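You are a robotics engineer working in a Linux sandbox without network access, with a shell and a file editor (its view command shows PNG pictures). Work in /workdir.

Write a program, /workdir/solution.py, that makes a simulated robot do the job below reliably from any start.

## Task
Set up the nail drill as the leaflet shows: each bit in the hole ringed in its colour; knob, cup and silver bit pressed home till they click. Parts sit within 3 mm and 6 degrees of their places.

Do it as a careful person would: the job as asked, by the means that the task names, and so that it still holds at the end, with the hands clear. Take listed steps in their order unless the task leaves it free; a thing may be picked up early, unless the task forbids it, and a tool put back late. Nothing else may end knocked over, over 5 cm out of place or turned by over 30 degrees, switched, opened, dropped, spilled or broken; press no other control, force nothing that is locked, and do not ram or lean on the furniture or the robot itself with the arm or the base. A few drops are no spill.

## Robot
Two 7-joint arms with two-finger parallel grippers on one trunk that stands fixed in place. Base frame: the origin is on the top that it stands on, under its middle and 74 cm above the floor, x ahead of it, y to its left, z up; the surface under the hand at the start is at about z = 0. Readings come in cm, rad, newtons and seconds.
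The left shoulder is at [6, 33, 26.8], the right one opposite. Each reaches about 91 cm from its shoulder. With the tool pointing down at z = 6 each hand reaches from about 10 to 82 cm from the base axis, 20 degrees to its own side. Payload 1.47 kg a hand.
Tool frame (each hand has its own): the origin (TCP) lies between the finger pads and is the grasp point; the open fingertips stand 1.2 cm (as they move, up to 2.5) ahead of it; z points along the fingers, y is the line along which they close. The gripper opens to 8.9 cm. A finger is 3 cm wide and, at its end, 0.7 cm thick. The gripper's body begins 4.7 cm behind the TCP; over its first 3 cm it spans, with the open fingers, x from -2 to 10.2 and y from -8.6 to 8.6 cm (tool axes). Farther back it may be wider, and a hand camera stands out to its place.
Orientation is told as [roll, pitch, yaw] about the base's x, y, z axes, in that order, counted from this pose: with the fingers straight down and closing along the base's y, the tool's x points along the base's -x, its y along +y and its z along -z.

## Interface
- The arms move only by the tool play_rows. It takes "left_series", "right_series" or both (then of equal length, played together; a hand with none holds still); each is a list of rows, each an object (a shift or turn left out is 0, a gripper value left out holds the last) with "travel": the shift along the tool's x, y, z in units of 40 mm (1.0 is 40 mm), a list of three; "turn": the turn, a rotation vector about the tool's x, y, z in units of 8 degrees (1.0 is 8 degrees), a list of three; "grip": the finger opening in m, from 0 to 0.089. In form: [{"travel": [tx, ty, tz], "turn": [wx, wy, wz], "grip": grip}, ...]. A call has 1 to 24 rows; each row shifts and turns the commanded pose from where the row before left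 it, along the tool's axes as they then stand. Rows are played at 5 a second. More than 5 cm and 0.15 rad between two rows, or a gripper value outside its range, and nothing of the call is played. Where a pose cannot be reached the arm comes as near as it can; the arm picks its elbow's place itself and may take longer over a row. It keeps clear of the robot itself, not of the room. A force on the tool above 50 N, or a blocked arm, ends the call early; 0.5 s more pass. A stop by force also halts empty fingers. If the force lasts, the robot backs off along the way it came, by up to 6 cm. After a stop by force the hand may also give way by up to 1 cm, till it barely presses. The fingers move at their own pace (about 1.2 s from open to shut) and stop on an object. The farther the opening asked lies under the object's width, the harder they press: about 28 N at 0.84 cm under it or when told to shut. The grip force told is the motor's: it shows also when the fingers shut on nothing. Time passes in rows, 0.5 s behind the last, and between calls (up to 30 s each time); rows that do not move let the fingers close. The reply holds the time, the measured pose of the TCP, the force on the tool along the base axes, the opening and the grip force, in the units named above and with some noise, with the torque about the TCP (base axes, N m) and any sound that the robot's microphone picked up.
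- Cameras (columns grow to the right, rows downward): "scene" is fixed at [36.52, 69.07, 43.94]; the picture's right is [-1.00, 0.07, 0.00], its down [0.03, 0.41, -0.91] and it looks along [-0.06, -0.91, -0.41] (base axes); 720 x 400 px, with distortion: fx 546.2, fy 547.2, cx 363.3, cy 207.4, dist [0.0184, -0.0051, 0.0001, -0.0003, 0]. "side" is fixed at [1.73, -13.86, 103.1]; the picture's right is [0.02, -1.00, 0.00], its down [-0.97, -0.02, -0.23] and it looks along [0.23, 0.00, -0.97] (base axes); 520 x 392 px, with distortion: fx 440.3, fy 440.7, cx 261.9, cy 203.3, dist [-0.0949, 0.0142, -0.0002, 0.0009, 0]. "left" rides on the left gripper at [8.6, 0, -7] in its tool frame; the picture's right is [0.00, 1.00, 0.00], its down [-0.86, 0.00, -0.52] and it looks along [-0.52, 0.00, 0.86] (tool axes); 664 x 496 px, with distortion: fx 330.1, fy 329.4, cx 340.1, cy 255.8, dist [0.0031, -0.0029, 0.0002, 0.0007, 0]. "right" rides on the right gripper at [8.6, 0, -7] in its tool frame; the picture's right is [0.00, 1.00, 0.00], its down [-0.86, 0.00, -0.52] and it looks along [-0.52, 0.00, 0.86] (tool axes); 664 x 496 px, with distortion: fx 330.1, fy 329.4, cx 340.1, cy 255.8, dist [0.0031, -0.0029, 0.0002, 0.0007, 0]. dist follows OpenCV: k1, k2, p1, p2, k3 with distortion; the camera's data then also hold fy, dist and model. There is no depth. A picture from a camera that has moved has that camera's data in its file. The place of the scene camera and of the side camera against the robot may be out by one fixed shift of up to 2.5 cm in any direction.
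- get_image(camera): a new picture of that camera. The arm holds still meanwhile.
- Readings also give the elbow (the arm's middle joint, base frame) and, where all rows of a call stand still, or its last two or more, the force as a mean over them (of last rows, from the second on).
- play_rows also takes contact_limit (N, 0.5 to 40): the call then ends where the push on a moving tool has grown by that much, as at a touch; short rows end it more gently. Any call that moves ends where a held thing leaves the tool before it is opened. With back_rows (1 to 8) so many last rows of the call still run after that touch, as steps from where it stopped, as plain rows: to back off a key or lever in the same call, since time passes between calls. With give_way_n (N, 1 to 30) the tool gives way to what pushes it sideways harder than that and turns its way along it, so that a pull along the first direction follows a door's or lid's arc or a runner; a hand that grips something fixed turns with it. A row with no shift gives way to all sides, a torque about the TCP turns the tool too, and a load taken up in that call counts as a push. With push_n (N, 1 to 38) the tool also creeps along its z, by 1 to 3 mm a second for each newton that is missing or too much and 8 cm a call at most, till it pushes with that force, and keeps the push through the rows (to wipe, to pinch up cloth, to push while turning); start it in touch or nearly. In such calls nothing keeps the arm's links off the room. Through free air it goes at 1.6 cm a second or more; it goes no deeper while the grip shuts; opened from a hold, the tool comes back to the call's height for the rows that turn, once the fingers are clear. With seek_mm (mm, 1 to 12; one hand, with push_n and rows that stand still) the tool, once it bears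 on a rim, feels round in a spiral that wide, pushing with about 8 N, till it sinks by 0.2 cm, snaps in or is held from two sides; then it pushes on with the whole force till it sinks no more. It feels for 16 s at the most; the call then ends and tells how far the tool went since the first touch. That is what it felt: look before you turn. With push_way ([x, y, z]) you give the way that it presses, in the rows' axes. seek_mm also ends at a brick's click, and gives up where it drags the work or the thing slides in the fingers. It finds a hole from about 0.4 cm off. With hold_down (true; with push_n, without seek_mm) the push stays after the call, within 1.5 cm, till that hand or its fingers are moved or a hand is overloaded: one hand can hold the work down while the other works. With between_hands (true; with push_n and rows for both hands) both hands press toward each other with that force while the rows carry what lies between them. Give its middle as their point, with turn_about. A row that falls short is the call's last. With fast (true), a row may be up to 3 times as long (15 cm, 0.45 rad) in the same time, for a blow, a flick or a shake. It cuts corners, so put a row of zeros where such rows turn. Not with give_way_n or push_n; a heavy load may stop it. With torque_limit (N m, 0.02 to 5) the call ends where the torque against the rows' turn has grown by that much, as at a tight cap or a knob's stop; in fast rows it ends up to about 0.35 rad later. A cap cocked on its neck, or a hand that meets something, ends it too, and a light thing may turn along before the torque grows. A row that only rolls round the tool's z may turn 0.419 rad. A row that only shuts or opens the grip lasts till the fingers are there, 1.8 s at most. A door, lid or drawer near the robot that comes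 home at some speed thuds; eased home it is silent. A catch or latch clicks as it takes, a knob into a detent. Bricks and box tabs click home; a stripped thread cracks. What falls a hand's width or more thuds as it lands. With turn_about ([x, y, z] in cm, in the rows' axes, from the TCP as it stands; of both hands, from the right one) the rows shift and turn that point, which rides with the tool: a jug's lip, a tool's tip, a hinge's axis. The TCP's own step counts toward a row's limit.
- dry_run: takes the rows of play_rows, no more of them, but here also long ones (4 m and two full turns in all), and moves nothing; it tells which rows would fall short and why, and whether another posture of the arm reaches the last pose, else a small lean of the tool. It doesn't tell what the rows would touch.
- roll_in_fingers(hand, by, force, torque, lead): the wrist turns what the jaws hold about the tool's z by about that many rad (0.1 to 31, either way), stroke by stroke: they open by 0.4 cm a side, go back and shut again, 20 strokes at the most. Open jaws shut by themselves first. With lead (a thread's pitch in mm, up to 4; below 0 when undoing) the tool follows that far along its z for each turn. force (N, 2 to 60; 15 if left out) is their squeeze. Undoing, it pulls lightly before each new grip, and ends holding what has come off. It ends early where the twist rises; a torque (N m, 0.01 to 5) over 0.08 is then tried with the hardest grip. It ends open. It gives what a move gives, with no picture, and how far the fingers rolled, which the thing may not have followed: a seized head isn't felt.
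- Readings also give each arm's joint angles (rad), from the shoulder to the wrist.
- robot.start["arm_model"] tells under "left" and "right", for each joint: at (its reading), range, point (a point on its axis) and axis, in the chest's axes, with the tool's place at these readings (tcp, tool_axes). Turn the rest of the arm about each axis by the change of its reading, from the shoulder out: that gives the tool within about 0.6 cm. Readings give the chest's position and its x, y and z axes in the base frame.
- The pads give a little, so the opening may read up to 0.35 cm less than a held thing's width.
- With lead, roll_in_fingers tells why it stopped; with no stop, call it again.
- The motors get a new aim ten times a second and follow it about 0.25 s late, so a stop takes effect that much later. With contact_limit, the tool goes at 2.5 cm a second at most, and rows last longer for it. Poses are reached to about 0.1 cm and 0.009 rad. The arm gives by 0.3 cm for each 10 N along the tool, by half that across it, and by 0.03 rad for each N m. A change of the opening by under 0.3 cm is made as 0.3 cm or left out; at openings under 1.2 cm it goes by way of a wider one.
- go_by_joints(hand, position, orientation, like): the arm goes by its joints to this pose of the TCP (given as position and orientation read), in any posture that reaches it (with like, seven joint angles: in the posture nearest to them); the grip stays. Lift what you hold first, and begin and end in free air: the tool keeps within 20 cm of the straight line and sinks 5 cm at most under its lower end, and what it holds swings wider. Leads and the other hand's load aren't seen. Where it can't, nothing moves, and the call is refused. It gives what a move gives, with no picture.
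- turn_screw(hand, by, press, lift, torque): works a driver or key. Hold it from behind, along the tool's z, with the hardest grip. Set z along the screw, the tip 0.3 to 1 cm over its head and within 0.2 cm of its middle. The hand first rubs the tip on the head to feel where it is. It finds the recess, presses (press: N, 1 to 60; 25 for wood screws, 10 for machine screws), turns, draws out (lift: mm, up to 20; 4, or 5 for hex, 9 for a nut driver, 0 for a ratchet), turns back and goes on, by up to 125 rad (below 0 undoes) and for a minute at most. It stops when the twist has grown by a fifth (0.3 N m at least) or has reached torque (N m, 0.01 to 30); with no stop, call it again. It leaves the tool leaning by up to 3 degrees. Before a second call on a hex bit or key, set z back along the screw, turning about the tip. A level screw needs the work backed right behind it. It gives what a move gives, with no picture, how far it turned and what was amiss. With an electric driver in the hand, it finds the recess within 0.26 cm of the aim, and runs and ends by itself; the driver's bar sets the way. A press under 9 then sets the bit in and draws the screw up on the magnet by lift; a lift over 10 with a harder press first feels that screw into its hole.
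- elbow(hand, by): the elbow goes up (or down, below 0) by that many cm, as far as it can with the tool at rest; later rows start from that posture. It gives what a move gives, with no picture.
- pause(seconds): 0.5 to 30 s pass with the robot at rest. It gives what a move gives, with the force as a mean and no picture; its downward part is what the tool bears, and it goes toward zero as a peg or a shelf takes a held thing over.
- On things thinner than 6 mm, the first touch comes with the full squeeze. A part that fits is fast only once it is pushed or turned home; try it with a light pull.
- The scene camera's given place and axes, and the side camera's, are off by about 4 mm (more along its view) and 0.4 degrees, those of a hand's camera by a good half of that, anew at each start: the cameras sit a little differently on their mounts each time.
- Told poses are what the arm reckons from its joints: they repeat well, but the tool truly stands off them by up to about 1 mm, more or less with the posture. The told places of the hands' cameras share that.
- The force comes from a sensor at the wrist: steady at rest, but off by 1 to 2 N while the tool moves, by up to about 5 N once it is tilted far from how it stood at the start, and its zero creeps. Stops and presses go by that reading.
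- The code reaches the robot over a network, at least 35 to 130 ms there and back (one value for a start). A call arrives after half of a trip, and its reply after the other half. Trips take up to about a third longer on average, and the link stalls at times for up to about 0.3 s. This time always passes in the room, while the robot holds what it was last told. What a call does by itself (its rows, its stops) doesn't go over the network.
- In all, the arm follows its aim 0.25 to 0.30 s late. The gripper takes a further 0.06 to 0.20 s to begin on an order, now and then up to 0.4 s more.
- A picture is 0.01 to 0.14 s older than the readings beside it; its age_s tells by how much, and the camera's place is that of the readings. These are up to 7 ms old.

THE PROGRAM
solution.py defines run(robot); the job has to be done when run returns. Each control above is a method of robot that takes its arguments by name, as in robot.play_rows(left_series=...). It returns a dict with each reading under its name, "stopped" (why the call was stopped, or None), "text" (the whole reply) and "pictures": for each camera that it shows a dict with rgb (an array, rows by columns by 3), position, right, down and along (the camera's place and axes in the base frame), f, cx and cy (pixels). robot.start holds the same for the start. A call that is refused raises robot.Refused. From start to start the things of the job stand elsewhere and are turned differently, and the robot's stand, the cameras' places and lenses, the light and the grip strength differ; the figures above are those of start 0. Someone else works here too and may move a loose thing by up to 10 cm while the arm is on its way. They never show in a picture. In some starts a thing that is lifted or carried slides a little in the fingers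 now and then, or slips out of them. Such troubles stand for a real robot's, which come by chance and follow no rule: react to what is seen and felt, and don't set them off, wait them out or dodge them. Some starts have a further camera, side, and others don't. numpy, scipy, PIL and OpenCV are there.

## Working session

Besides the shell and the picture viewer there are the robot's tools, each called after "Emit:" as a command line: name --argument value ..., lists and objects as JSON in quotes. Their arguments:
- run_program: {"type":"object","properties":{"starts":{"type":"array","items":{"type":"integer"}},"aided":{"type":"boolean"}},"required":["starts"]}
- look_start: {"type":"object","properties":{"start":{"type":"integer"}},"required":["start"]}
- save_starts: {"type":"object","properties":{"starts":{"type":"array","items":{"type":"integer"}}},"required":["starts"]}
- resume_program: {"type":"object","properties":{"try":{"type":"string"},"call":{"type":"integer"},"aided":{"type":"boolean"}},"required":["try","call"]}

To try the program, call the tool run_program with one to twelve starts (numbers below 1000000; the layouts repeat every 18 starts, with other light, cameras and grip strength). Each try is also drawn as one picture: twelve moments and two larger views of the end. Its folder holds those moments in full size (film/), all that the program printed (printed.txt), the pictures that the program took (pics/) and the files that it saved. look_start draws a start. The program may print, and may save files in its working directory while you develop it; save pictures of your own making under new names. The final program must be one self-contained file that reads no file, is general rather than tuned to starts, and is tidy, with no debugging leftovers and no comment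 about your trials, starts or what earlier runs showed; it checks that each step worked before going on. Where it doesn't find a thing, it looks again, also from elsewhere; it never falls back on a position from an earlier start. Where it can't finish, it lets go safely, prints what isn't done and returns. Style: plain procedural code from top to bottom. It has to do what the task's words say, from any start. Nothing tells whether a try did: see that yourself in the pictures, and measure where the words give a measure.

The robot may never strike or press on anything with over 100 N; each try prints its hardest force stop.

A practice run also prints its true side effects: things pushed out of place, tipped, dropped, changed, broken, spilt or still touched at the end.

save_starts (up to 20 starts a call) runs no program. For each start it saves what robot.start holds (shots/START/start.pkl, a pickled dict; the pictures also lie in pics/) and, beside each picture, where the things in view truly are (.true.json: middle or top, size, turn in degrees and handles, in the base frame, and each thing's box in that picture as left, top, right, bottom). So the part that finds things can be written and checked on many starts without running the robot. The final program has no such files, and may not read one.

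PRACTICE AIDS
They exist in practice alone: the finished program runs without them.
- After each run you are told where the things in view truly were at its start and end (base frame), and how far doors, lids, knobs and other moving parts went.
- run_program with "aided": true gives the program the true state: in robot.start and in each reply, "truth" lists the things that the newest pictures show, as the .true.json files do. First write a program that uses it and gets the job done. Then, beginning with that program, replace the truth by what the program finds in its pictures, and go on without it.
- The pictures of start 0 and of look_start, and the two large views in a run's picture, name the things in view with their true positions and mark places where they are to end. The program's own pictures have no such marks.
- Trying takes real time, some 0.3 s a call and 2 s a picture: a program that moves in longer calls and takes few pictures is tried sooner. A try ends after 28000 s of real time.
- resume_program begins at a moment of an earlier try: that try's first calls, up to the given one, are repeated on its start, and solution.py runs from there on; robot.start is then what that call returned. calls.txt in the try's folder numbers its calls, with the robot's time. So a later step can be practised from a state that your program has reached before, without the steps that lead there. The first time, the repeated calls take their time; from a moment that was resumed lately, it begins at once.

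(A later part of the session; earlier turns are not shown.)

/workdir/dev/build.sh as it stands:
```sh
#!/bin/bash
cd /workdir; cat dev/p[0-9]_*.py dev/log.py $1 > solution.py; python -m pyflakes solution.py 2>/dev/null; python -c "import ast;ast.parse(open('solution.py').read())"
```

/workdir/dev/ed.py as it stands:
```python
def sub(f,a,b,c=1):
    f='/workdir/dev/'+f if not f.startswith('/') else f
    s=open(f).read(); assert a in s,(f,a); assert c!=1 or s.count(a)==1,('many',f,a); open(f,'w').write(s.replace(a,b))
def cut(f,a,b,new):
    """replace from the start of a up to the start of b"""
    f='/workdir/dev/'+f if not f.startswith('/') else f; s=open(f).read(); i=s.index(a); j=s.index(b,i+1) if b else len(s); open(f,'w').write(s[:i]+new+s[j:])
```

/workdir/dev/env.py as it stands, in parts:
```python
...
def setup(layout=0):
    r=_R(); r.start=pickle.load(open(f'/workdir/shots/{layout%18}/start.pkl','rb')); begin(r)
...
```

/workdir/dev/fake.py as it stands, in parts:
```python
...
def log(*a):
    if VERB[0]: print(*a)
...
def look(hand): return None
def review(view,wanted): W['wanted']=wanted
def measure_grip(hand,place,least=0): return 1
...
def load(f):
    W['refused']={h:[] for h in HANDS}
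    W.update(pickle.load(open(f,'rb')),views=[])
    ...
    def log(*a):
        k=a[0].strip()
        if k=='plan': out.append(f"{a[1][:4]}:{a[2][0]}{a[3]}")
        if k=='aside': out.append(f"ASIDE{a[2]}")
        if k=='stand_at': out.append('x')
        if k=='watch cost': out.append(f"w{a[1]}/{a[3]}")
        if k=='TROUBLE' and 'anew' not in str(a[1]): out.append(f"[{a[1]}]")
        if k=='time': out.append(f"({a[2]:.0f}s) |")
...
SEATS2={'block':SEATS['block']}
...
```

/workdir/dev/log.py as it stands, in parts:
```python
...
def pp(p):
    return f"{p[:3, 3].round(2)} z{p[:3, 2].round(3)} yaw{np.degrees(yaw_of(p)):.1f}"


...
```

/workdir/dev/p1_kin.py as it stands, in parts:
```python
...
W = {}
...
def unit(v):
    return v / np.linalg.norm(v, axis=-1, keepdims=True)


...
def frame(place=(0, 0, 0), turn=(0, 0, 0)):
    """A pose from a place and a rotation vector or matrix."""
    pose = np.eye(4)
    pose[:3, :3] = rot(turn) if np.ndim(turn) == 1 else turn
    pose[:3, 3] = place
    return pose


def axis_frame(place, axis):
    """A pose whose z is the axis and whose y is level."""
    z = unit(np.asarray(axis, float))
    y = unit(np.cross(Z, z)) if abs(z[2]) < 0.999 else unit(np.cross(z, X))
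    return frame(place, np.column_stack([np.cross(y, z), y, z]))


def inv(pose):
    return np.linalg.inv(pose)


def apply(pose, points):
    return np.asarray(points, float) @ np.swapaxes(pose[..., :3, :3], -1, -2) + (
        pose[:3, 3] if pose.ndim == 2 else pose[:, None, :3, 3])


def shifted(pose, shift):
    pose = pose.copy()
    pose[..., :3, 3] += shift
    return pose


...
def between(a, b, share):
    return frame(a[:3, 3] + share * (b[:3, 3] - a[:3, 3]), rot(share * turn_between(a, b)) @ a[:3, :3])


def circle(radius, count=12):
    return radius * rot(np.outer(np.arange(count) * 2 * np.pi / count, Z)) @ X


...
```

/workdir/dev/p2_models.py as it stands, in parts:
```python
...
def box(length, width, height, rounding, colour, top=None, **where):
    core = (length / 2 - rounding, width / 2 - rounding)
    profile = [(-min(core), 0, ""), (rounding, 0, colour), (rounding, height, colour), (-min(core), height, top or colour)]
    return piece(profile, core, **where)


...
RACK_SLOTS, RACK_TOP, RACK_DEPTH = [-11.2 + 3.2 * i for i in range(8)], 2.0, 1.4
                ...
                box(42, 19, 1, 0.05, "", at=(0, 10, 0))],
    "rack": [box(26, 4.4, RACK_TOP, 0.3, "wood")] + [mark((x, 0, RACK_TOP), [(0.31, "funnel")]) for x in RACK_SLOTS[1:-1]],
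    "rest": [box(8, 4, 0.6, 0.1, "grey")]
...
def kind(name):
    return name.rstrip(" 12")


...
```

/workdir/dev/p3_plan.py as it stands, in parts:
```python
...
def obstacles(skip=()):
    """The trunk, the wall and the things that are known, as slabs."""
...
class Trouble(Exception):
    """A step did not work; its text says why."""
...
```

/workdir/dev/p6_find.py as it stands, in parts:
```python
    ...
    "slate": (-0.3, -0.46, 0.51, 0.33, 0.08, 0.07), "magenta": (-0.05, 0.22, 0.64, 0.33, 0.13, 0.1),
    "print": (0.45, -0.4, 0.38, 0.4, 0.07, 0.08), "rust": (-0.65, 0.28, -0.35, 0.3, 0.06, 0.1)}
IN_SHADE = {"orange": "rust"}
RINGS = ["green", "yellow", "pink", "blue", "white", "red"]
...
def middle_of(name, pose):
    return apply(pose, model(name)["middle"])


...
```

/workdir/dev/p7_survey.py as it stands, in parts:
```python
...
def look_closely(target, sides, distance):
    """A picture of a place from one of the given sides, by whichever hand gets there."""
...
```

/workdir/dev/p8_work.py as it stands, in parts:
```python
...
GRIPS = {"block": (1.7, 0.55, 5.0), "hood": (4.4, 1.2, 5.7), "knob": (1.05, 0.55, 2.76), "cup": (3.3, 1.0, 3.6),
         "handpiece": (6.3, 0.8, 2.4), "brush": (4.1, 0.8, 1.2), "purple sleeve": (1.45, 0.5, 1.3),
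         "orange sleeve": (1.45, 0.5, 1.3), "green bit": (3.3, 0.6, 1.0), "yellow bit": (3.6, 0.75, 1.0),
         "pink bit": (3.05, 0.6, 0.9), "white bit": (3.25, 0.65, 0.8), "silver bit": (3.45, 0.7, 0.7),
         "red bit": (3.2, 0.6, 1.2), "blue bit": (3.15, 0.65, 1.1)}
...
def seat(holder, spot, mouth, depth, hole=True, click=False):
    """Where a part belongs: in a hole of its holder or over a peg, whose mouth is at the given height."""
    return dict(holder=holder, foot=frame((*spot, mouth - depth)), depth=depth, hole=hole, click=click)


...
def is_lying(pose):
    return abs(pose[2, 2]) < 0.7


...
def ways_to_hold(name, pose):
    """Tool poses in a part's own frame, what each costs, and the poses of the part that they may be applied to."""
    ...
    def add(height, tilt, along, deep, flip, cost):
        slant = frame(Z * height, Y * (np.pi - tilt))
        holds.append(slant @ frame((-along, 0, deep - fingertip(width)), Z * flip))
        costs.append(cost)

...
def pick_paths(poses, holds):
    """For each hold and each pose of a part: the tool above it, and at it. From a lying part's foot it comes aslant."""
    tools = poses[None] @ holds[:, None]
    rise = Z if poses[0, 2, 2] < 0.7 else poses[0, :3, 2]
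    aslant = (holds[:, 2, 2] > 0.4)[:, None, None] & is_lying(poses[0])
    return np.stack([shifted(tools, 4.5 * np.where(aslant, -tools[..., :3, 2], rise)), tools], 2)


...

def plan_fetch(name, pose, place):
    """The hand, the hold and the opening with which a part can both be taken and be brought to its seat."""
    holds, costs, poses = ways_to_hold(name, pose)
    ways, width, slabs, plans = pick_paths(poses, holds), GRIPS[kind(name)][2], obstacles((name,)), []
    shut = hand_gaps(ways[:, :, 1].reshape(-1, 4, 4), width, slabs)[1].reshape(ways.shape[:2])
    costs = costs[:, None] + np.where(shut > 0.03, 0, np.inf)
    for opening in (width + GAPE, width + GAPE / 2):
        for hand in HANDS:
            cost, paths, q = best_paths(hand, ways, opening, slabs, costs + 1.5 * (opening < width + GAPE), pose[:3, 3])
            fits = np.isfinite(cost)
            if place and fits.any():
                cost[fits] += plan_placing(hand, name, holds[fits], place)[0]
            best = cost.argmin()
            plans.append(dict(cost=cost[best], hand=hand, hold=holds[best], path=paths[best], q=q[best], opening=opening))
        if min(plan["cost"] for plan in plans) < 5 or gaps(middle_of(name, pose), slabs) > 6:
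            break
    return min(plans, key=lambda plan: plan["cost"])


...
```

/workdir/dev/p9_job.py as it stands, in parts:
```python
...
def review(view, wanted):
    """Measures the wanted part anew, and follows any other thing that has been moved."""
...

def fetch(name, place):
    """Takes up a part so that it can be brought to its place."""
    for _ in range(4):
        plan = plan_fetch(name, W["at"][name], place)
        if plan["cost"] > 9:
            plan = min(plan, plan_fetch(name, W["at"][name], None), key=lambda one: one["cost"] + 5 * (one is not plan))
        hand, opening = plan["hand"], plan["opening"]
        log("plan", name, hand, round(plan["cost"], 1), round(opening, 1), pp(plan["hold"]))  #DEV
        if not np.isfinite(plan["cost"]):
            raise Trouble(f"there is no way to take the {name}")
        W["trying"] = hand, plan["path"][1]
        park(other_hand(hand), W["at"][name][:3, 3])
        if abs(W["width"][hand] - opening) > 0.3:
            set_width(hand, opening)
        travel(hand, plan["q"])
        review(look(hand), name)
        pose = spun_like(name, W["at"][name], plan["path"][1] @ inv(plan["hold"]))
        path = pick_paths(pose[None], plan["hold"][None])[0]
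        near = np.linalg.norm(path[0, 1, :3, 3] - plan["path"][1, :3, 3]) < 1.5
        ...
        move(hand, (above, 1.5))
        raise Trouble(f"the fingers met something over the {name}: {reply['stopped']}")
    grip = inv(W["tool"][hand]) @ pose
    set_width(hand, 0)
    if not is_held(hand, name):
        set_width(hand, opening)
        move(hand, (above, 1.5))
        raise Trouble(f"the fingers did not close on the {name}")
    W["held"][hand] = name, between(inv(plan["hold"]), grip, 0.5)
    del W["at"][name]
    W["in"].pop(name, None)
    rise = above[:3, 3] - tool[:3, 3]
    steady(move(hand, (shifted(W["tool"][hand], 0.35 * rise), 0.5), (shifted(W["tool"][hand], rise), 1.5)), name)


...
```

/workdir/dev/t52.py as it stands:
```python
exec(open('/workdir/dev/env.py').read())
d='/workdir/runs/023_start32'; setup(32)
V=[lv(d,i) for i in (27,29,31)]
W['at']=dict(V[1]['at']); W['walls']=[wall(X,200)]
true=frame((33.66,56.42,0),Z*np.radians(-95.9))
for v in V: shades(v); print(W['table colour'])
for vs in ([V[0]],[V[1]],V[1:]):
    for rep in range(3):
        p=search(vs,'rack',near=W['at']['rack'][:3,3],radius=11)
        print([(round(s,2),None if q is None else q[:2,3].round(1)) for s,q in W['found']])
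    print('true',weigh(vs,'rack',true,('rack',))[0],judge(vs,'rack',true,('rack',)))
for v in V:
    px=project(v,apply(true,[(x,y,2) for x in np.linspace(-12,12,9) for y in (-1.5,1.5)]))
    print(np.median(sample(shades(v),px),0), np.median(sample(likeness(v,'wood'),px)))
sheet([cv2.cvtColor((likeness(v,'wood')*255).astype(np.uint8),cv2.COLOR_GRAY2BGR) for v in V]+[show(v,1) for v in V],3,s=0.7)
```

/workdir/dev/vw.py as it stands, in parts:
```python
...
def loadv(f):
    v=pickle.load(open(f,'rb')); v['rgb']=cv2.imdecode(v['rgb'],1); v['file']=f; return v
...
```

```bash
cd /workdir && cat > /tmp/e.py <<'EOF'
exec(open('/workdir/dev/ed.py').read())
sub('p2_models.py','box(26, 4.4, RACK_TOP, 0.3, "wood")] + [mark','box(26, 4.4, RACK_TOP, 0.3, "plank", "wood")]\n            + [mark')
sub('p6_find.py','''"rust": (-0.65, 0.28, -0.35, 0.3, 0.06, 0.1)}
IN_SHADE = {"orange": "rust"}''','''"rust": (-0.65, 0.28, -0.35, 0.3, 0.06, 0.1),
    "plank": (0.0, -0.17, 0.08, 0.25, 0.05, 0.06), "umber": (-0.7, -0.13, -0.08, 0.25, 0.05, 0.08)}
IN_SHADE = {"orange": "rust", "plank": "umber"}''')
EOF
python /tmp/e.py; python dev/t52.py | sed 's/np.float64//g; s/array//g' | head -16 | tail -13; cat dev/t45.py; OMP_NUM_THREADS=1 python dev/t45.py rack 2>&1 | tail -25
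```

```text
[(0.33, None), ((0.68), ([33.8, 56.5])), ((0.41), ([34.3, 57.5])), ((0.41), ([34.3, 56.9])), ((0.6), ([33.8, 56.5]))]
[(0.33, None), ((0.68), ([33.8, 56.5])), ((0.63), ([33.8, 56.5])), ((0.52), ([33.8, 57.1])), ((0.51), ([33.8, 56.1]))]
[(0.33, None), ((0.68), ([33.8, 56.5])), ((0.48), ([34.1, 57.7])), ((0.54), ([33.9, 57.4])), ((0.61), ([33.8, 56.5])), ((0.14), ([38.4, 63.7]))]
true 0.623753738407821 (([0.722]), ([3.058]))
[(0.33, None), ((0.56), ([33.6, 56.4])), ((0.48), ([33.6, 56.4])), ((0.48), ([33.6, 56.4])), ((0.52), ([33.6, 56.4]))]
[(0.33, None), ((0.56), ([33.6, 56.4])), ((0.48), ([33.6, 56.4])), ((0.5), ([33.6, 56.4])), ((0.52), ([33.6, 56.4]))]
[(0.33, None), ((0.56), ([33.6, 56.4])), ((0.52), ([33.6, 56.4])), ((0.52), ([33.6, 56.4])), ((0.48), ([33.6, 56.4]))]
true 0.5190331755054135 (([0.557]), ([3.92]))
[(0.33, None), ((0.55), ([33.7, 56.5])), ((0.52), ([33.7, 56.5])), ((0.51), ([33.7, 56.5])), ((0.51), ([33.7, 56.5]))]
[(0.33, None), ((0.55), ([33.7, 56.5])), ((0.5), ([33.7, 56.5])), ((0.49), ([33.7, 56.5])), ((0.51), ([33.7, 56.5]))]
[(0.33, None), ((0.55), ([33.7, 56.5])), ((0.49), ([33.7, 56.5])), ((0.49), ([33.7, 56.5])), ((0.51), ([33.7, 56.5]))]
true 0.5096517302642772 (([0.557, 0.656]), ([3.92 , 4.661]))
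[ 0.204 -0.235  0.097] 0.932298
exec(open('/workdir/dev/env.py').read())
# true and false scores of a thing in survey views
import re
name=sys.argv[1]; TP=[];FP=[]
if len(sys.argv)>2: exec(sys.argv[2])
for d in sorted(glob.glob('/workdir/runs/019*')+glob.glob('/workdir/runs/020*')):
    cs=sorted(glob.glob(d+'/c0*.pkl'))
    if not cs: continue
    setup(int(d.split('start')[1])); w=pickle.load(open(cs[0],'rb')); W['walls']=w['walls']; last=int(cs[0][-8:-4])
    true=[middle_of(n,p) for n,p in w['at'].items() if kind(n)==name]; n=name+' 1'*('sleeve' in name)
    for f in sorted(glob.glob(d+'/v0*.pkl'))[6:]:
        if int(f[-8:-4])>last: break
        v=lv(d,int(f[-8:-4])); W['at']={k:p for k,p in w['at'].items() if k in('base','leaflet')}
        search([v],n,least=0)
        t=[];fp=[]
        for s,p in W['found'][1:]:
            ok=min(np.linalg.norm(middle_of(n,p)-x) for x in true)<1.5
            (t if ok else fp).append((s,p))
        if t: TP.append(max(s for s,p in t))
        if fp: s,p=max(fp,key=lambda x:x[0]); FP.append((round(s,2),d[-7:]+':'+f[-8:-4],middle_of(n,p).round(0).tolist()))
print('TP',len(TP),np.percentile(TP,(5,25,50,75)).round(2),'over .33:',np.sum(np.array(TP)>0.33)); print('FP',len(FP),sorted(FP)[::-1][:5])
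TP 78 [0.23 0.54 0.63 0.68] over .33: 69
FP 22 [(np.float64(0.48), '_start7:0027', [34.0, 17.0, 1.0]), (np.float64(0.45), 'start11:0039', [34.0, 23.0, 1.0]), (np.float64(0.44), 'start16:0027', [28.0, 33.0, 1.0]), (np.float64(0.36), '_start2:0029', [33.0, 55.0, 1.0]), (np.float64(0.32), 'start13:0029', [29.0, 22.0, 1.0])]
```

```bash
cd /workdir && cat > /tmp/e.py <<'EOF'
exec(open('/workdir/dev/ed.py').read())
sub('p8_work.py','''def plan_fetch(name, pose, place):
    """The hand, the hold and the opening with which a part can both be taken and be brought to its seat."""
    holds, costs, poses = ways_to_hold(name, pose)
    ways, width, slabs, plans = pick_paths(poses, holds), GRIPS[kind(name)][2], obstacles((name,)), []
''','''def plan_fetch(name, pose, place, askew=False):
    """The hand, the hold and the opening with which a part can both be taken and be brought to its seat.

    A small part that lies hemmed in can be taken askew; it then turns as the fingers shut.
    """
    (holds, costs, poses), (height, _, width) = ways_to_hold(name, pose), GRIPS[kind(name)]
    if askew and is_lying(pose) and width < 2:
        turns = np.array([frame(Z * height, X * angle) @ frame(-Z * height) for angle in (-0.7, -0.35, 0.35, 0.7)])
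        holds, costs = (turns[:, None] @ holds).reshape(-1, 4, 4), np.add.outer([6, 3, 3, 6], costs).ravel()
    ways, slabs, plans = pick_paths(poses, holds), obstacles((name,)), []
''')
sub('p9_job.py','''    for _ in range(4):
        plan = plan_fetch(name, W["at"][name], place)
        if plan["cost"] > 9:
            plan = min(plan, plan_fetch(name, W["at"][name], None), key=lambda one: one["cost"] + 5 * (one is not plan))
        hand, opening = plan["hand"], plan["opening"]
        log("plan", name, hand, round(plan["cost"], 1), round(opening, 1), pp(plan["hold"]))  #DEV
        if not np.isfinite(plan["cost"]):
            raise Trouble(f"there is no way to take the {name}")
''','''    for count in range(4):
        plan = plan_fetch(name, W["at"][name], place)
        if plan["cost"] > 9:
            others = [plan_fetch(name, W["at"][name], None, askew) for askew in (False, True)]
            plan = min([plan] + others, key=lambda one: one["cost"] + 5 * (one is not plan))
        hand, opening = plan["hand"], plan["opening"]
        log("plan", name, hand, round(plan["cost"], 1), round(opening, 1), pp(plan["hold"]))  #DEV
        if not np.isfinite(plan["cost"]):
            if count > 1 or not look_closely(middle_of(name, W["at"][name]), circle(0.8, 5 + count), 17):
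                raise Trouble(f"there is no way to take the {name}")
            review(W["views"][-1], name)
            continue
''')
EOF
python /tmp/e.py; cat > /tmp/t.py <<'EOF'
exec(open('/workdir/dev/fake.py').read())
setup(41); load(sorted(glob.glob('/workdir/runs/023_start41/c0*.pkl'))[2]); v=loadv('/workdir/runs/023_start41/v0109.pkl'); W['at']=dict(v['at'])
W['at']['blue bit']=axis_frame((33.01,46.93,0.12),(0.85,0.51,0.13)); print(pp(W['at']['rack']))
for dy in (0,0.3,0.6):
  W['at']['rack']=shifted(v['at']['rack'],Y*dy)
  for pl,a in ((SEATS2['blue bit'],False),(None,False),(None,True)):
    t=time.time(); p=plan_fetch('blue bit',W['at']['blue bit'],pl,a); print(dy,a,round(p['cost'],1),p['opening'],pp(p['path'][1]),round(time.time()-t,1))
EOF
python /tmp/t.py
```

```text
[35.12 33.86  0.04] z[0. 0. 1.] yaw-83.3
0 False inf 2.7 [34.96 48.1   2.77] z[ 0.606  0.364 -0.707] yaw-149.0 0.1
0 False inf 2.7 [34.96 48.1   2.77] z[ 0.606  0.364 -0.707] yaw-149.0 0.0
0 True 6.0 2.7 [36.02 49.11  2.82] z[ 0.117  0.074 -0.99 ] yaw-128.8 0.1
0.3 False inf 2.7 [34.96 48.1   2.77] z[ 0.606  0.364 -0.707] yaw-149.0 0.0
0.3 False inf 2.7 [34.96 48.1   2.77] z[ 0.606  0.364 -0.707] yaw-149.0 0.0
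0.3 True 6.0 2.7 [36.02 49.11  2.82] z[ 0.117  0.074 -0.99 ] yaw-128.8 0.1
0.6 False inf 2.7 [34.96 48.1   2.77] z[ 0.606  0.364 -0.707] yaw-149.0 0.0
0.6 False inf 2.7 [34.96 48.1   2.77] z[ 0.606  0.364 -0.707] yaw-149.0 0.0
0.6 True 9.5 2.7 [35.74 49.27  2.8 ] z[ 0.114  0.076 -0.991] yaw-108.6 0.1
```

```bash
cd /workdir && cat > /tmp/e.py <<'EOF'
exec(open('/workdir/dev/ed.py').read())
sub('p9_job.py','''    W["held"][hand] = name, between(inv(plan["hold"]), grip, 0.5)
''','''    W["held"][hand] = name, squared(name, between(inv(plan["hold"]), grip, 0.5))
''')
sub('p9_job.py','''def fetch(name, place):''','''def squared(name, grip):
    """The grip once the fingers have turned the part along their faces; a ball stays as it is."""
    axis, pivot = grip[:3, 2], apply(grip, Z * GRIPS[kind(name)][0])
    return frame(pivot, np.cross(axis, unit(axis * (1, 0, 1))) * (name != "blue bit")) @ frame(-pivot) @ grip


def fetch(name, place):''')
sub('fake.py','def review(view,wanted)','def look_closely(*a): W["views"]=[None]; return True\ndef review(view,wanted)')
EOF
python /tmp/e.py; dev/build.sh; rm -rf runs/00[2-9]_* runs/01[0-8]_* 2>/dev/null; du -sh runs
```

```text
3.1G	runs
```

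Emit:
run_program --starts '[56,57,58,59,62,70]' --aided true

```text
start 56: the program ran to its end; ended at 311 s after 229 calls; force stops 0; side effects: none; picture: runs/024_start56/film.png
truly, at the start (base frame, cm): bit block middle [13.7, 63.5, 1.7], turned 97.0 degrees; green bullet bit middle [33.2, 51.6, 3.0], turned 87.0 degrees; yellow barrel bit middle [33.7, 61.2, 2.8], turned 87.0 degrees; pink cone bit middle [32.8, 45.2, 2.8], turned 87.0 degrees; blue ball bit middle [14.7, 39.8, 0.4], turned 3.0 degrees; white flame bit middle [33.0, 48.4, 2.8], turned 87.0 degrees; red drum bit middle [20.6, 58.3, 0.6], turned -49.0 degrees; wire brush middle [32.6, 42.1, 3.7], turned 87.0 degrees; orange sanding sleeve middle [25.8, 5.6, 1.0], turned -92.0 degrees; purple sanding sleeve middle [31.2, 6.8, 1.0], turned 74.0 degrees; purple sanding sleeve middle [45.1, 19.9, 1.0], turned 99.0 degrees; clear hood middle [42.7, 58.6, 2.8], turned 74.0 degrees; drill handpiece middle [41.8, -0.9, 1.8], turned 8.0 degrees; speed knob middle [49.6, 20.2, 0.9], turned 28.0 degrees; charging cup middle [18.7, 27.5, 1.8], turned 26.0 degrees; silver carbide bit middle [33.4, 54.8, 2.7], turned 87.0 degrees
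truly, at the end (base frame, cm): bit block middle [32.5, 28.8, 6.1], turned -90.0 degrees; green bullet bit middle [33.2, 51.6, 3.0], turned 87.0 degrees; yellow barrel bit middle [33.7, 61.2, 2.8], turned 87.0 degrees; pink cone bit middle [32.8, 45.2, 2.8], turned 87.0 degrees; blue ball bit middle [14.8, 39.8, 0.4], turned 3.0 degrees; white flame bit middle [33.0, 48.4, 2.8], turned 87.0 degrees; wire brush middle [32.6, 42.1, 3.7], turned 87.0 degrees; orange sanding sleeve middle [25.8, 5.6, 1.0], turned -92.0 degrees; orange sanding sleeve middle [7.5, 16.1, 1.0], turned -52.0 degrees; purple sanding sleeve middle [45.1, 19.9, 1.0], turned 99.0 degrees; clear hood middle [42.7, 58.6, 2.8], turned 74.0 degrees; drill handpiece middle [41.8, -0.9, 1.8], turned 8.0 degrees; speed knob middle [49.6, 20.2, 0.9], turned 28.0 degrees; charging cup middle [18.7, 27.5, 1.8], turned 26.0 degrees; silver carbide bit middle [33.4, 54.8, 2.7], turned 87.0 degrees; bit strip middle [33.3, 53.3, 1.0], turned -93.0 degrees
the fingers met something over the blue bit: out of reach
the fingers met something over the blue bit: out of reach
the left arm has no free way
the left arm has no free way
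the left arm has no free way
the left arm has no free way
the left arm has no free way
the left arm has no free way
the fingers met something over the blue bit: stopped in row 10 (left hand): the force on the tool changed by as much as was asked; the commanded pose now lies on the row's line, as far along as the tool got
the left arm has no free way
Not done: the blue bit could not be set in; the blue bit is not set in; the green bit is not set in; the yellow bit is not set in; the pink bit is not set in; the white bit is not set in; the orange sleeve 1 is not set in; the purple sleeve 1 is not set in; the orange sleeve 2 is not set in; the purple sleeve 2 is not set in; the hood is not set in; the knob is not set in; the brush is not set in; the cup is not set in; the handpiece is not set in; the silver bit is not set in

start 57: the program ran to its end; ended at 982 s after 589 calls; force stops 0; side effects: none; picture: runs/024_start57/film.png
truly, at the start (base frame, cm): bit block middle [19.0, 50.8, 1.7], turned -137.0 degrees; green bullet bit middle [31.9, 57.9, 3.0], turned 83.0 degrees; yellow barrel bit middle [33.1, 67.4, 2.8], turned 83.0 degrees; blue ball bit middle [49.8, 28.2, 0.4], turned -81.0 degrees; white flame bit middle [31.5, 54.7, 2.8], turned 83.0 degrees; red drum bit middle [49.8, 36.1, 0.6], turned 77.0 degrees; wire brush middle [30.8, 48.5, 3.7], turned 83.0 degrees; orange sanding sleeve middle [42.2, 0.9, 1.0], turned 25.0 degrees; orange sanding sleeve middle [36.5, -14.8, 1.0], turned -168.0 degrees; purple sanding sleeve middle [47.2, -9.1, 1.0], turned -87.0 degrees; purple sanding sleeve middle [31.9, 7.8, 1.0], turned 8.0 degrees; clear hood middle [50.5, 59.6, 2.8], turned -161.0 degrees; drill handpiece middle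 [31.4, -1.8, 1.8], turned -5.0 degrees; speed knob middle [18.6, 9.2, 0.9], turned 169.0 degrees; charging cup middle [8.6, 3.0, 1.8], turned 24.0 degrees; silver carbide bit middle [32.3, 61.1, 2.7], turned 83.0 degrees
truly, at the end (base frame, cm): bit block middle [32.5, 28.8, 6.1], turned -90.0 degrees; green bullet bit middle [34.1, 34.5, 7.3], turned -177.0 degrees; yellow barrel bit middle [34.0, 31.7, 7.1], turned 23.0 degrees; pink cone bit middle [33.9, 28.9, 7.1], turned -22.0 degrees; blue ball bit middle [31.0, 34.6, 6.8], turned -67.0 degrees; white flame bit middle [31.0, 31.7, 7.1], turned 0.0 degrees; red drum bit middle [31.0, 28.7, 6.8], turned -165.0 degrees; wire brush middle [26.4, 35.0, 6.3], turned 170.0 degrees; orange sanding sleeve middle [34.0, 25.9, 7.4], turned 52.0 degrees; orange sanding sleeve middle [34.0, 23.1, 7.4], turned -139.0 degrees; purple sanding sleeve middle [31.0, 25.9, 7.4], turned 146.0 degrees; purple sanding sleeve middle [31.0, 23.0, 7.4], turned 153.0 degrees; clear hood middle [32.5, 28.8, 7.8], turned 90.0 degrees; drill handpiece middle [32.8, 16.5, 10.6], turned 168.0 degrees; speed knob middle [26.6, 16.5, 5.9], turned 78.0 degrees; charging cup middle [32.8, 16.5, 6.4], turned -81.0 degrees
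the red bit has to be taken anew
the cup has to be taken anew
The nail drill is set up.

start 58: the program ran to its end; ended at 875 s after 568 calls; force stops 0; side effects: none; picture: runs/024_start58/film.png
truly, at the start (base frame, cm): bit block middle [18.0, 13.1, 1.7], turned -90.0 degrees; green bullet bit middle [34.5, 13.3, 3.0], turned 90.0 degrees; yellow barrel bit middle [34.5, 22.9, 2.8], turned 90.0 degrees; pink cone bit middle [34.5, 6.9, 2.8], turned 90.0 degrees; blue ball bit middle [10.6, -10.9, 0.4], turned 88.0 degrees; white flame bit middle [34.5, 10.1, 2.8], turned 90.0 degrees; red drum bit middle [28.9, 25.6, 0.6], turned 100.0 degrees; wire brush middle [34.5, 3.8, 3.7], turned 90.0 degrees; orange sanding sleeve middle [22.4, -50.9, 1.0], turned 59.0 degrees; orange sanding sleeve middle [15.2, -19.4, 1.0], turned 12.0 degrees; purple sanding sleeve middle [43.8, -31.1, 1.0], turned -147.0 degrees; purple sanding sleeve middle [17.8, -12.5, 1.0], turned 12.0 degrees; clear hood middle [48.1, 19.1, 2.8], turned -160.0 degrees; drill handpiece middle [38.0, -42.6, 1.8], turned 26.0 degrees; speed knob middle [40.1, 6.4, 0.9], turned -81.0 degrees; charging cup middle [43.4, -19.0, 1.8], turned -90.0 degrees
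truly, at the end (base frame, cm): bit block middle [32.5, -11.2, 6.1], turned -90.0 degrees; green bullet bit middle [34.2, -5.5, 7.3], turned -126.0 degrees; yellow barrel bit middle [34.1, -8.3, 7.1], turned 89.0 degrees; blue ball bit middle [31.0, -5.4, 6.8], turned -53.0 degrees; white flame bit middle [31.1, -8.4, 7.1], turned 66.0 degrees; red drum bit middle [31.0, -11.2, 6.8], turned -77.0 degrees; wire brush middle [26.5, -5.0, 6.3], turned 90.0 degrees; orange sanding sleeve middle [34.1, -14.1, 7.4], turned 125.0 degrees; purple sanding sleeve middle [31.1, -14.1, 7.4], turned -23.0 degrees; purple sanding sleeve middle [31.1, -17.0, 7.4], turned 146.0 degrees; clear hood middle [32.6, -11.3, 7.8], turned 90.0 degrees; drill handpiece middle [32.9, -23.6, 10.6], turned -146.0 degrees; speed knob middle [26.7, -23.5, 5.9], turned -120.0 degrees; charging cup middle [32.9, -23.5, 6.4], turned -56.0 degrees; silver carbide bit middle [32.9, -23.6, 17.0], turned 46.0 degrees; handpiece rest middle [37.4, -41.3, 0.7], turned -64.0 degrees
the cup has to be taken anew
The nail drill is set up.

start 59: the program ran to its end; ended at 985 s after 583 calls; force stops 0; side effects: none; picture: runs/024_start59/film.png
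truly, at the start (base frame, cm): bit block middle [7.2, 19.2, 1.7], turned -53.0 degrees; green bullet bit middle [35.2, 32.2, 3.0], turned 97.0 degrees; yellow barrel bit middle [34.1, 41.8, 2.8], turned 97.0 degrees; pink cone bit middle [36.0, 25.9, 2.8], turned 97.0 degrees; blue ball bit middle [34.5, 47.9, 0.4], turned -55.0 degrees; white flame bit middle [35.6, 29.0, 2.8], turned 97.0 degrees; red drum bit middle [45.5, 4.7, 0.6], turned -8.0 degrees; wire brush middle [36.3, 22.8, 3.7], turned 97.0 degrees; orange sanding sleeve middle [17.3, -37.2, 1.0], turned 114.0 degrees; orange sanding sleeve middle [25.0, -20.3, 1.0], turned 117.0 degrees; purple sanding sleeve middle [4.2, -24.2, 1.0], turned 170.0 degrees; purple sanding sleeve middle [28.7, -19.5, 1.0], turned 25.0 degrees; clear hood middle [51.6, 27.1, 2.8], turned -9.0 degrees; drill handpiece middle [36.9, -21.2, 1.8], turned 30.0 degrees; speed knob middle [26.4, -32.1, 0.9], turned -163.0 degrees; charging cup middle [16.5, 3.1, 1.8], turned 29.0 degrees
truly, at the end (base frame, cm): bit block middle [32.6, 3.7, 6.1], turned -90.0 degrees; green bullet bit middle [34.1, 9.5, 7.3], turned -135.0 degrees; yellow barrel bit middle [34.0, 6.7, 7.1], turned 68.0 degrees; pink cone bit middle [34.0, 3.6, 7.1], turned 44.0 degrees; blue ball bit middle [31.0, 9.6, 6.8], turned -74.0 degrees; white flame bit middle [31.0, 6.6, 7.1], turned 90.0 degrees; red drum bit middle [31.1, 3.8, 6.8], turned 98.0 degrees; wire brush middle [26.6, 9.9, 6.3], turned 113.0 degrees; orange sanding sleeve middle [34.1, 0.9, 7.4], turned 20.0 degrees; orange sanding sleeve middle [34.1, -2.0, 7.4], turned -23.0 degrees; purple sanding sleeve middle [31.1, -2.1, 7.4], turned -82.0 degrees; purple sanding sleeve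 middle [31.1, 0.9, 7.4], turned 75.0 degrees; clear hood middle [32.6, 3.7, 7.8], turned -90.0 degrees; drill handpiece middle [32.8, -8.8, 10.6], turned -149.0 degrees; speed knob middle [26.7, -8.6, 5.9], turned -61.0 degrees; charging cup middle [32.9, -8.7, 6.4], turned -105.0 degrees
the left arm has no free way
the left arm has no free way
the cup has to be taken anew
The nail drill is set up.

start 62: the program ran to its end; ended at 1136 s after 678 calls; force stops 0; side effects: none; picture: runs/024_start62/film.png
truly, at the start (base frame, cm): bit block middle [9.2, -14.3, 1.7], turned -101.0 degrees; green bullet bit middle [35.5, 14.6, 3.0], turned 94.0 degrees; yellow barrel bit middle [34.9, 24.2, 2.8], turned 94.0 degrees; pink cone bit middle [35.9, 8.3, 2.8], turned 94.0 degrees; blue ball bit middle [25.5, 18.4, 0.4], turned -125.0 degrees; white flame bit middle [35.7, 11.5, 2.8], turned 94.0 degrees; red drum bit middle [25.9, 3.1, 0.6], turned 33.0 degrees; wire brush middle [36.1, 5.2, 3.7], turned 94.0 degrees; orange sanding sleeve middle [42.0, -0.2, 1.0], turned -64.0 degrees; orange sanding sleeve middle [24.5, -34.7, 1.0], turned 153.0 degrees; purple sanding sleeve middle [14.9, -28.6, 1.0], turned 72.0 degrees; purple sanding sleeve middle [26.8, -42.2, 1.0], turned 109.0 degrees; clear hood middle [48.6, 16.8, 2.8], turned 122.0 degrees; drill handpiece middle [46.2, -41.3, 1.8], turned -7.0 degrees; speed knob middle [45.8, -22.9, 0.9], turned 72.0 degrees; charging cup middle [43.6, -8.6, 1.8], turned 59.0 degrees
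truly, at the end (base frame, cm): bit block middle [32.4, -11.5, 6.1], turned -91.0 degrees; green bullet bit middle [33.9, -5.8, 7.3], turned -3.0 degrees; yellow barrel bit middle [34.0, -8.6, 7.1], turned 111.0 degrees; pink cone bit middle [33.8, -11.6, 7.1], turned 17.0 degrees; white flame bit middle [31.0, -8.5, 7.1], turned 88.0 degrees; red drum bit middle [30.9, -11.4, 6.8], turned 46.0 degrees; wire brush middle [26.5, -5.2, 6.3], turned -21.0 degrees; orange sanding sleeve middle [33.9, -17.3, 7.4], turned -37.0 degrees; orange sanding sleeve middle [33.9, -14.4, 7.4], turned -147.0 degrees; purple sanding sleeve middle [14.9, -28.6, 1.0], turned 72.0 degrees; purple sanding sleeve middle [30.9, -17.2, 7.4], turned -116.0 degrees; clear hood middle [32.5, -11.5, 7.8], turned 89.0 degrees; drill handpiece middle [32.6, -23.8, 10.6], turned -146.0 degrees; speed knob middle [26.4, -23.7, 5.9], turned 51.0 degrees; charging cup middle [32.6, -23.8, 6.4], turned -78.0 degrees; silver carbide bit middle [32.5, -23.8, 17.0], turned 158.0 degrees
the left arm has no free way
the left arm has no free way
the right arm has no free way
the right arm has no free way
the right arm has no free way
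the cup has to be taken anew
stopped with the silver bit: stopped in row 6 (right hand): the held thing left the tool; the commanded pose is now the measured one
Not done: the purple sleeve 1 is not found

start 70: the program ran to its end; ended at 1036 s after 635 calls; force stops 0; side effects: none; picture: runs/024_start70/film.png
truly, at the start (base frame, cm): bit block middle [35.1, 50.7, 1.7], turned -16.0 degrees; green bullet bit middle [28.0, 28.9, 3.0], turned 85.0 degrees; yellow barrel bit middle [28.8, 38.5, 2.8], turned 85.0 degrees; pink cone bit middle [27.5, 22.5, 2.8], turned 85.0 degrees; blue ball bit middle [34.9, 14.7, 0.4], turned 49.0 degrees; white flame bit middle [27.7, 25.7, 2.8], turned 85.0 degrees; red drum bit middle [18.2, 44.0, 0.6], turned 171.0 degrees; wire brush middle [27.2, 19.5, 3.7], turned 85.0 degrees; orange sanding sleeve middle [13.2, 0.6, 1.0], turned 172.0 degrees; orange sanding sleeve middle [28.0, -31.7, 1.0], turned -27.0 degrees; purple sanding sleeve middle [16.2, -33.8, 1.0], turned -123.0 degrees; purple sanding sleeve middle [9.4, -24.5, 1.0], turned -53.0 degrees; clear hood middle [43.5, 25.6, 2.8], turned -81.0 degrees; drill handpiece middle [35.2, -22.0, 1.8], turned -13.0 degrees; speed knob middle [-3.3, -19.3, 0.9], turned 116.0 degrees; charging cup middle [27.6, -25.8, 1.8], turned -19.0 degrees
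truly, at the end (base frame, cm): bit block middle [27.5, 3.8, 6.1], turned -90.0 degrees; green bullet bit middle [28.9, 9.5, 7.3], turned 0.0 degrees; yellow barrel bit middle [28.9, 6.6, 7.1], turned 112.0 degrees; pink cone bit middle [29.1, 3.7, 7.1], turned 45.0 degrees; white flame bit middle [26.1, 6.8, 7.1], turned 112.0 degrees; red drum bit middle [26.0, 3.8, 6.8], turned 87.0 degrees; wire brush middle [21.5, 10.0, 6.3], turned 89.0 degrees; orange sanding sleeve middle [29.0, -2.0, 7.4], turned 130.0 degrees; orange sanding sleeve middle [28.9, 0.9, 7.4], turned 0.0 degrees; purple sanding sleeve middle [26.0, 0.9, 7.4], turned 133.0 degrees; purple sanding sleeve middle [26.0, -2.0, 7.4], turned 69.0 degrees; clear hood middle [27.5, 3.8, 7.8], turned -90.0 degrees; drill handpiece middle [27.9, -8.4, 10.6], turned -146.0 degrees; speed knob middle [21.7, -8.5, 5.9], turned 104.0 degrees; charging cup middle [27.9, -8.5, 6.4], turned -44.0 degrees; silver carbide bit middle [27.9, -8.4, 17.0], turned -48.0 degrees
the left arm has no free way
The nail drill is set up.
```

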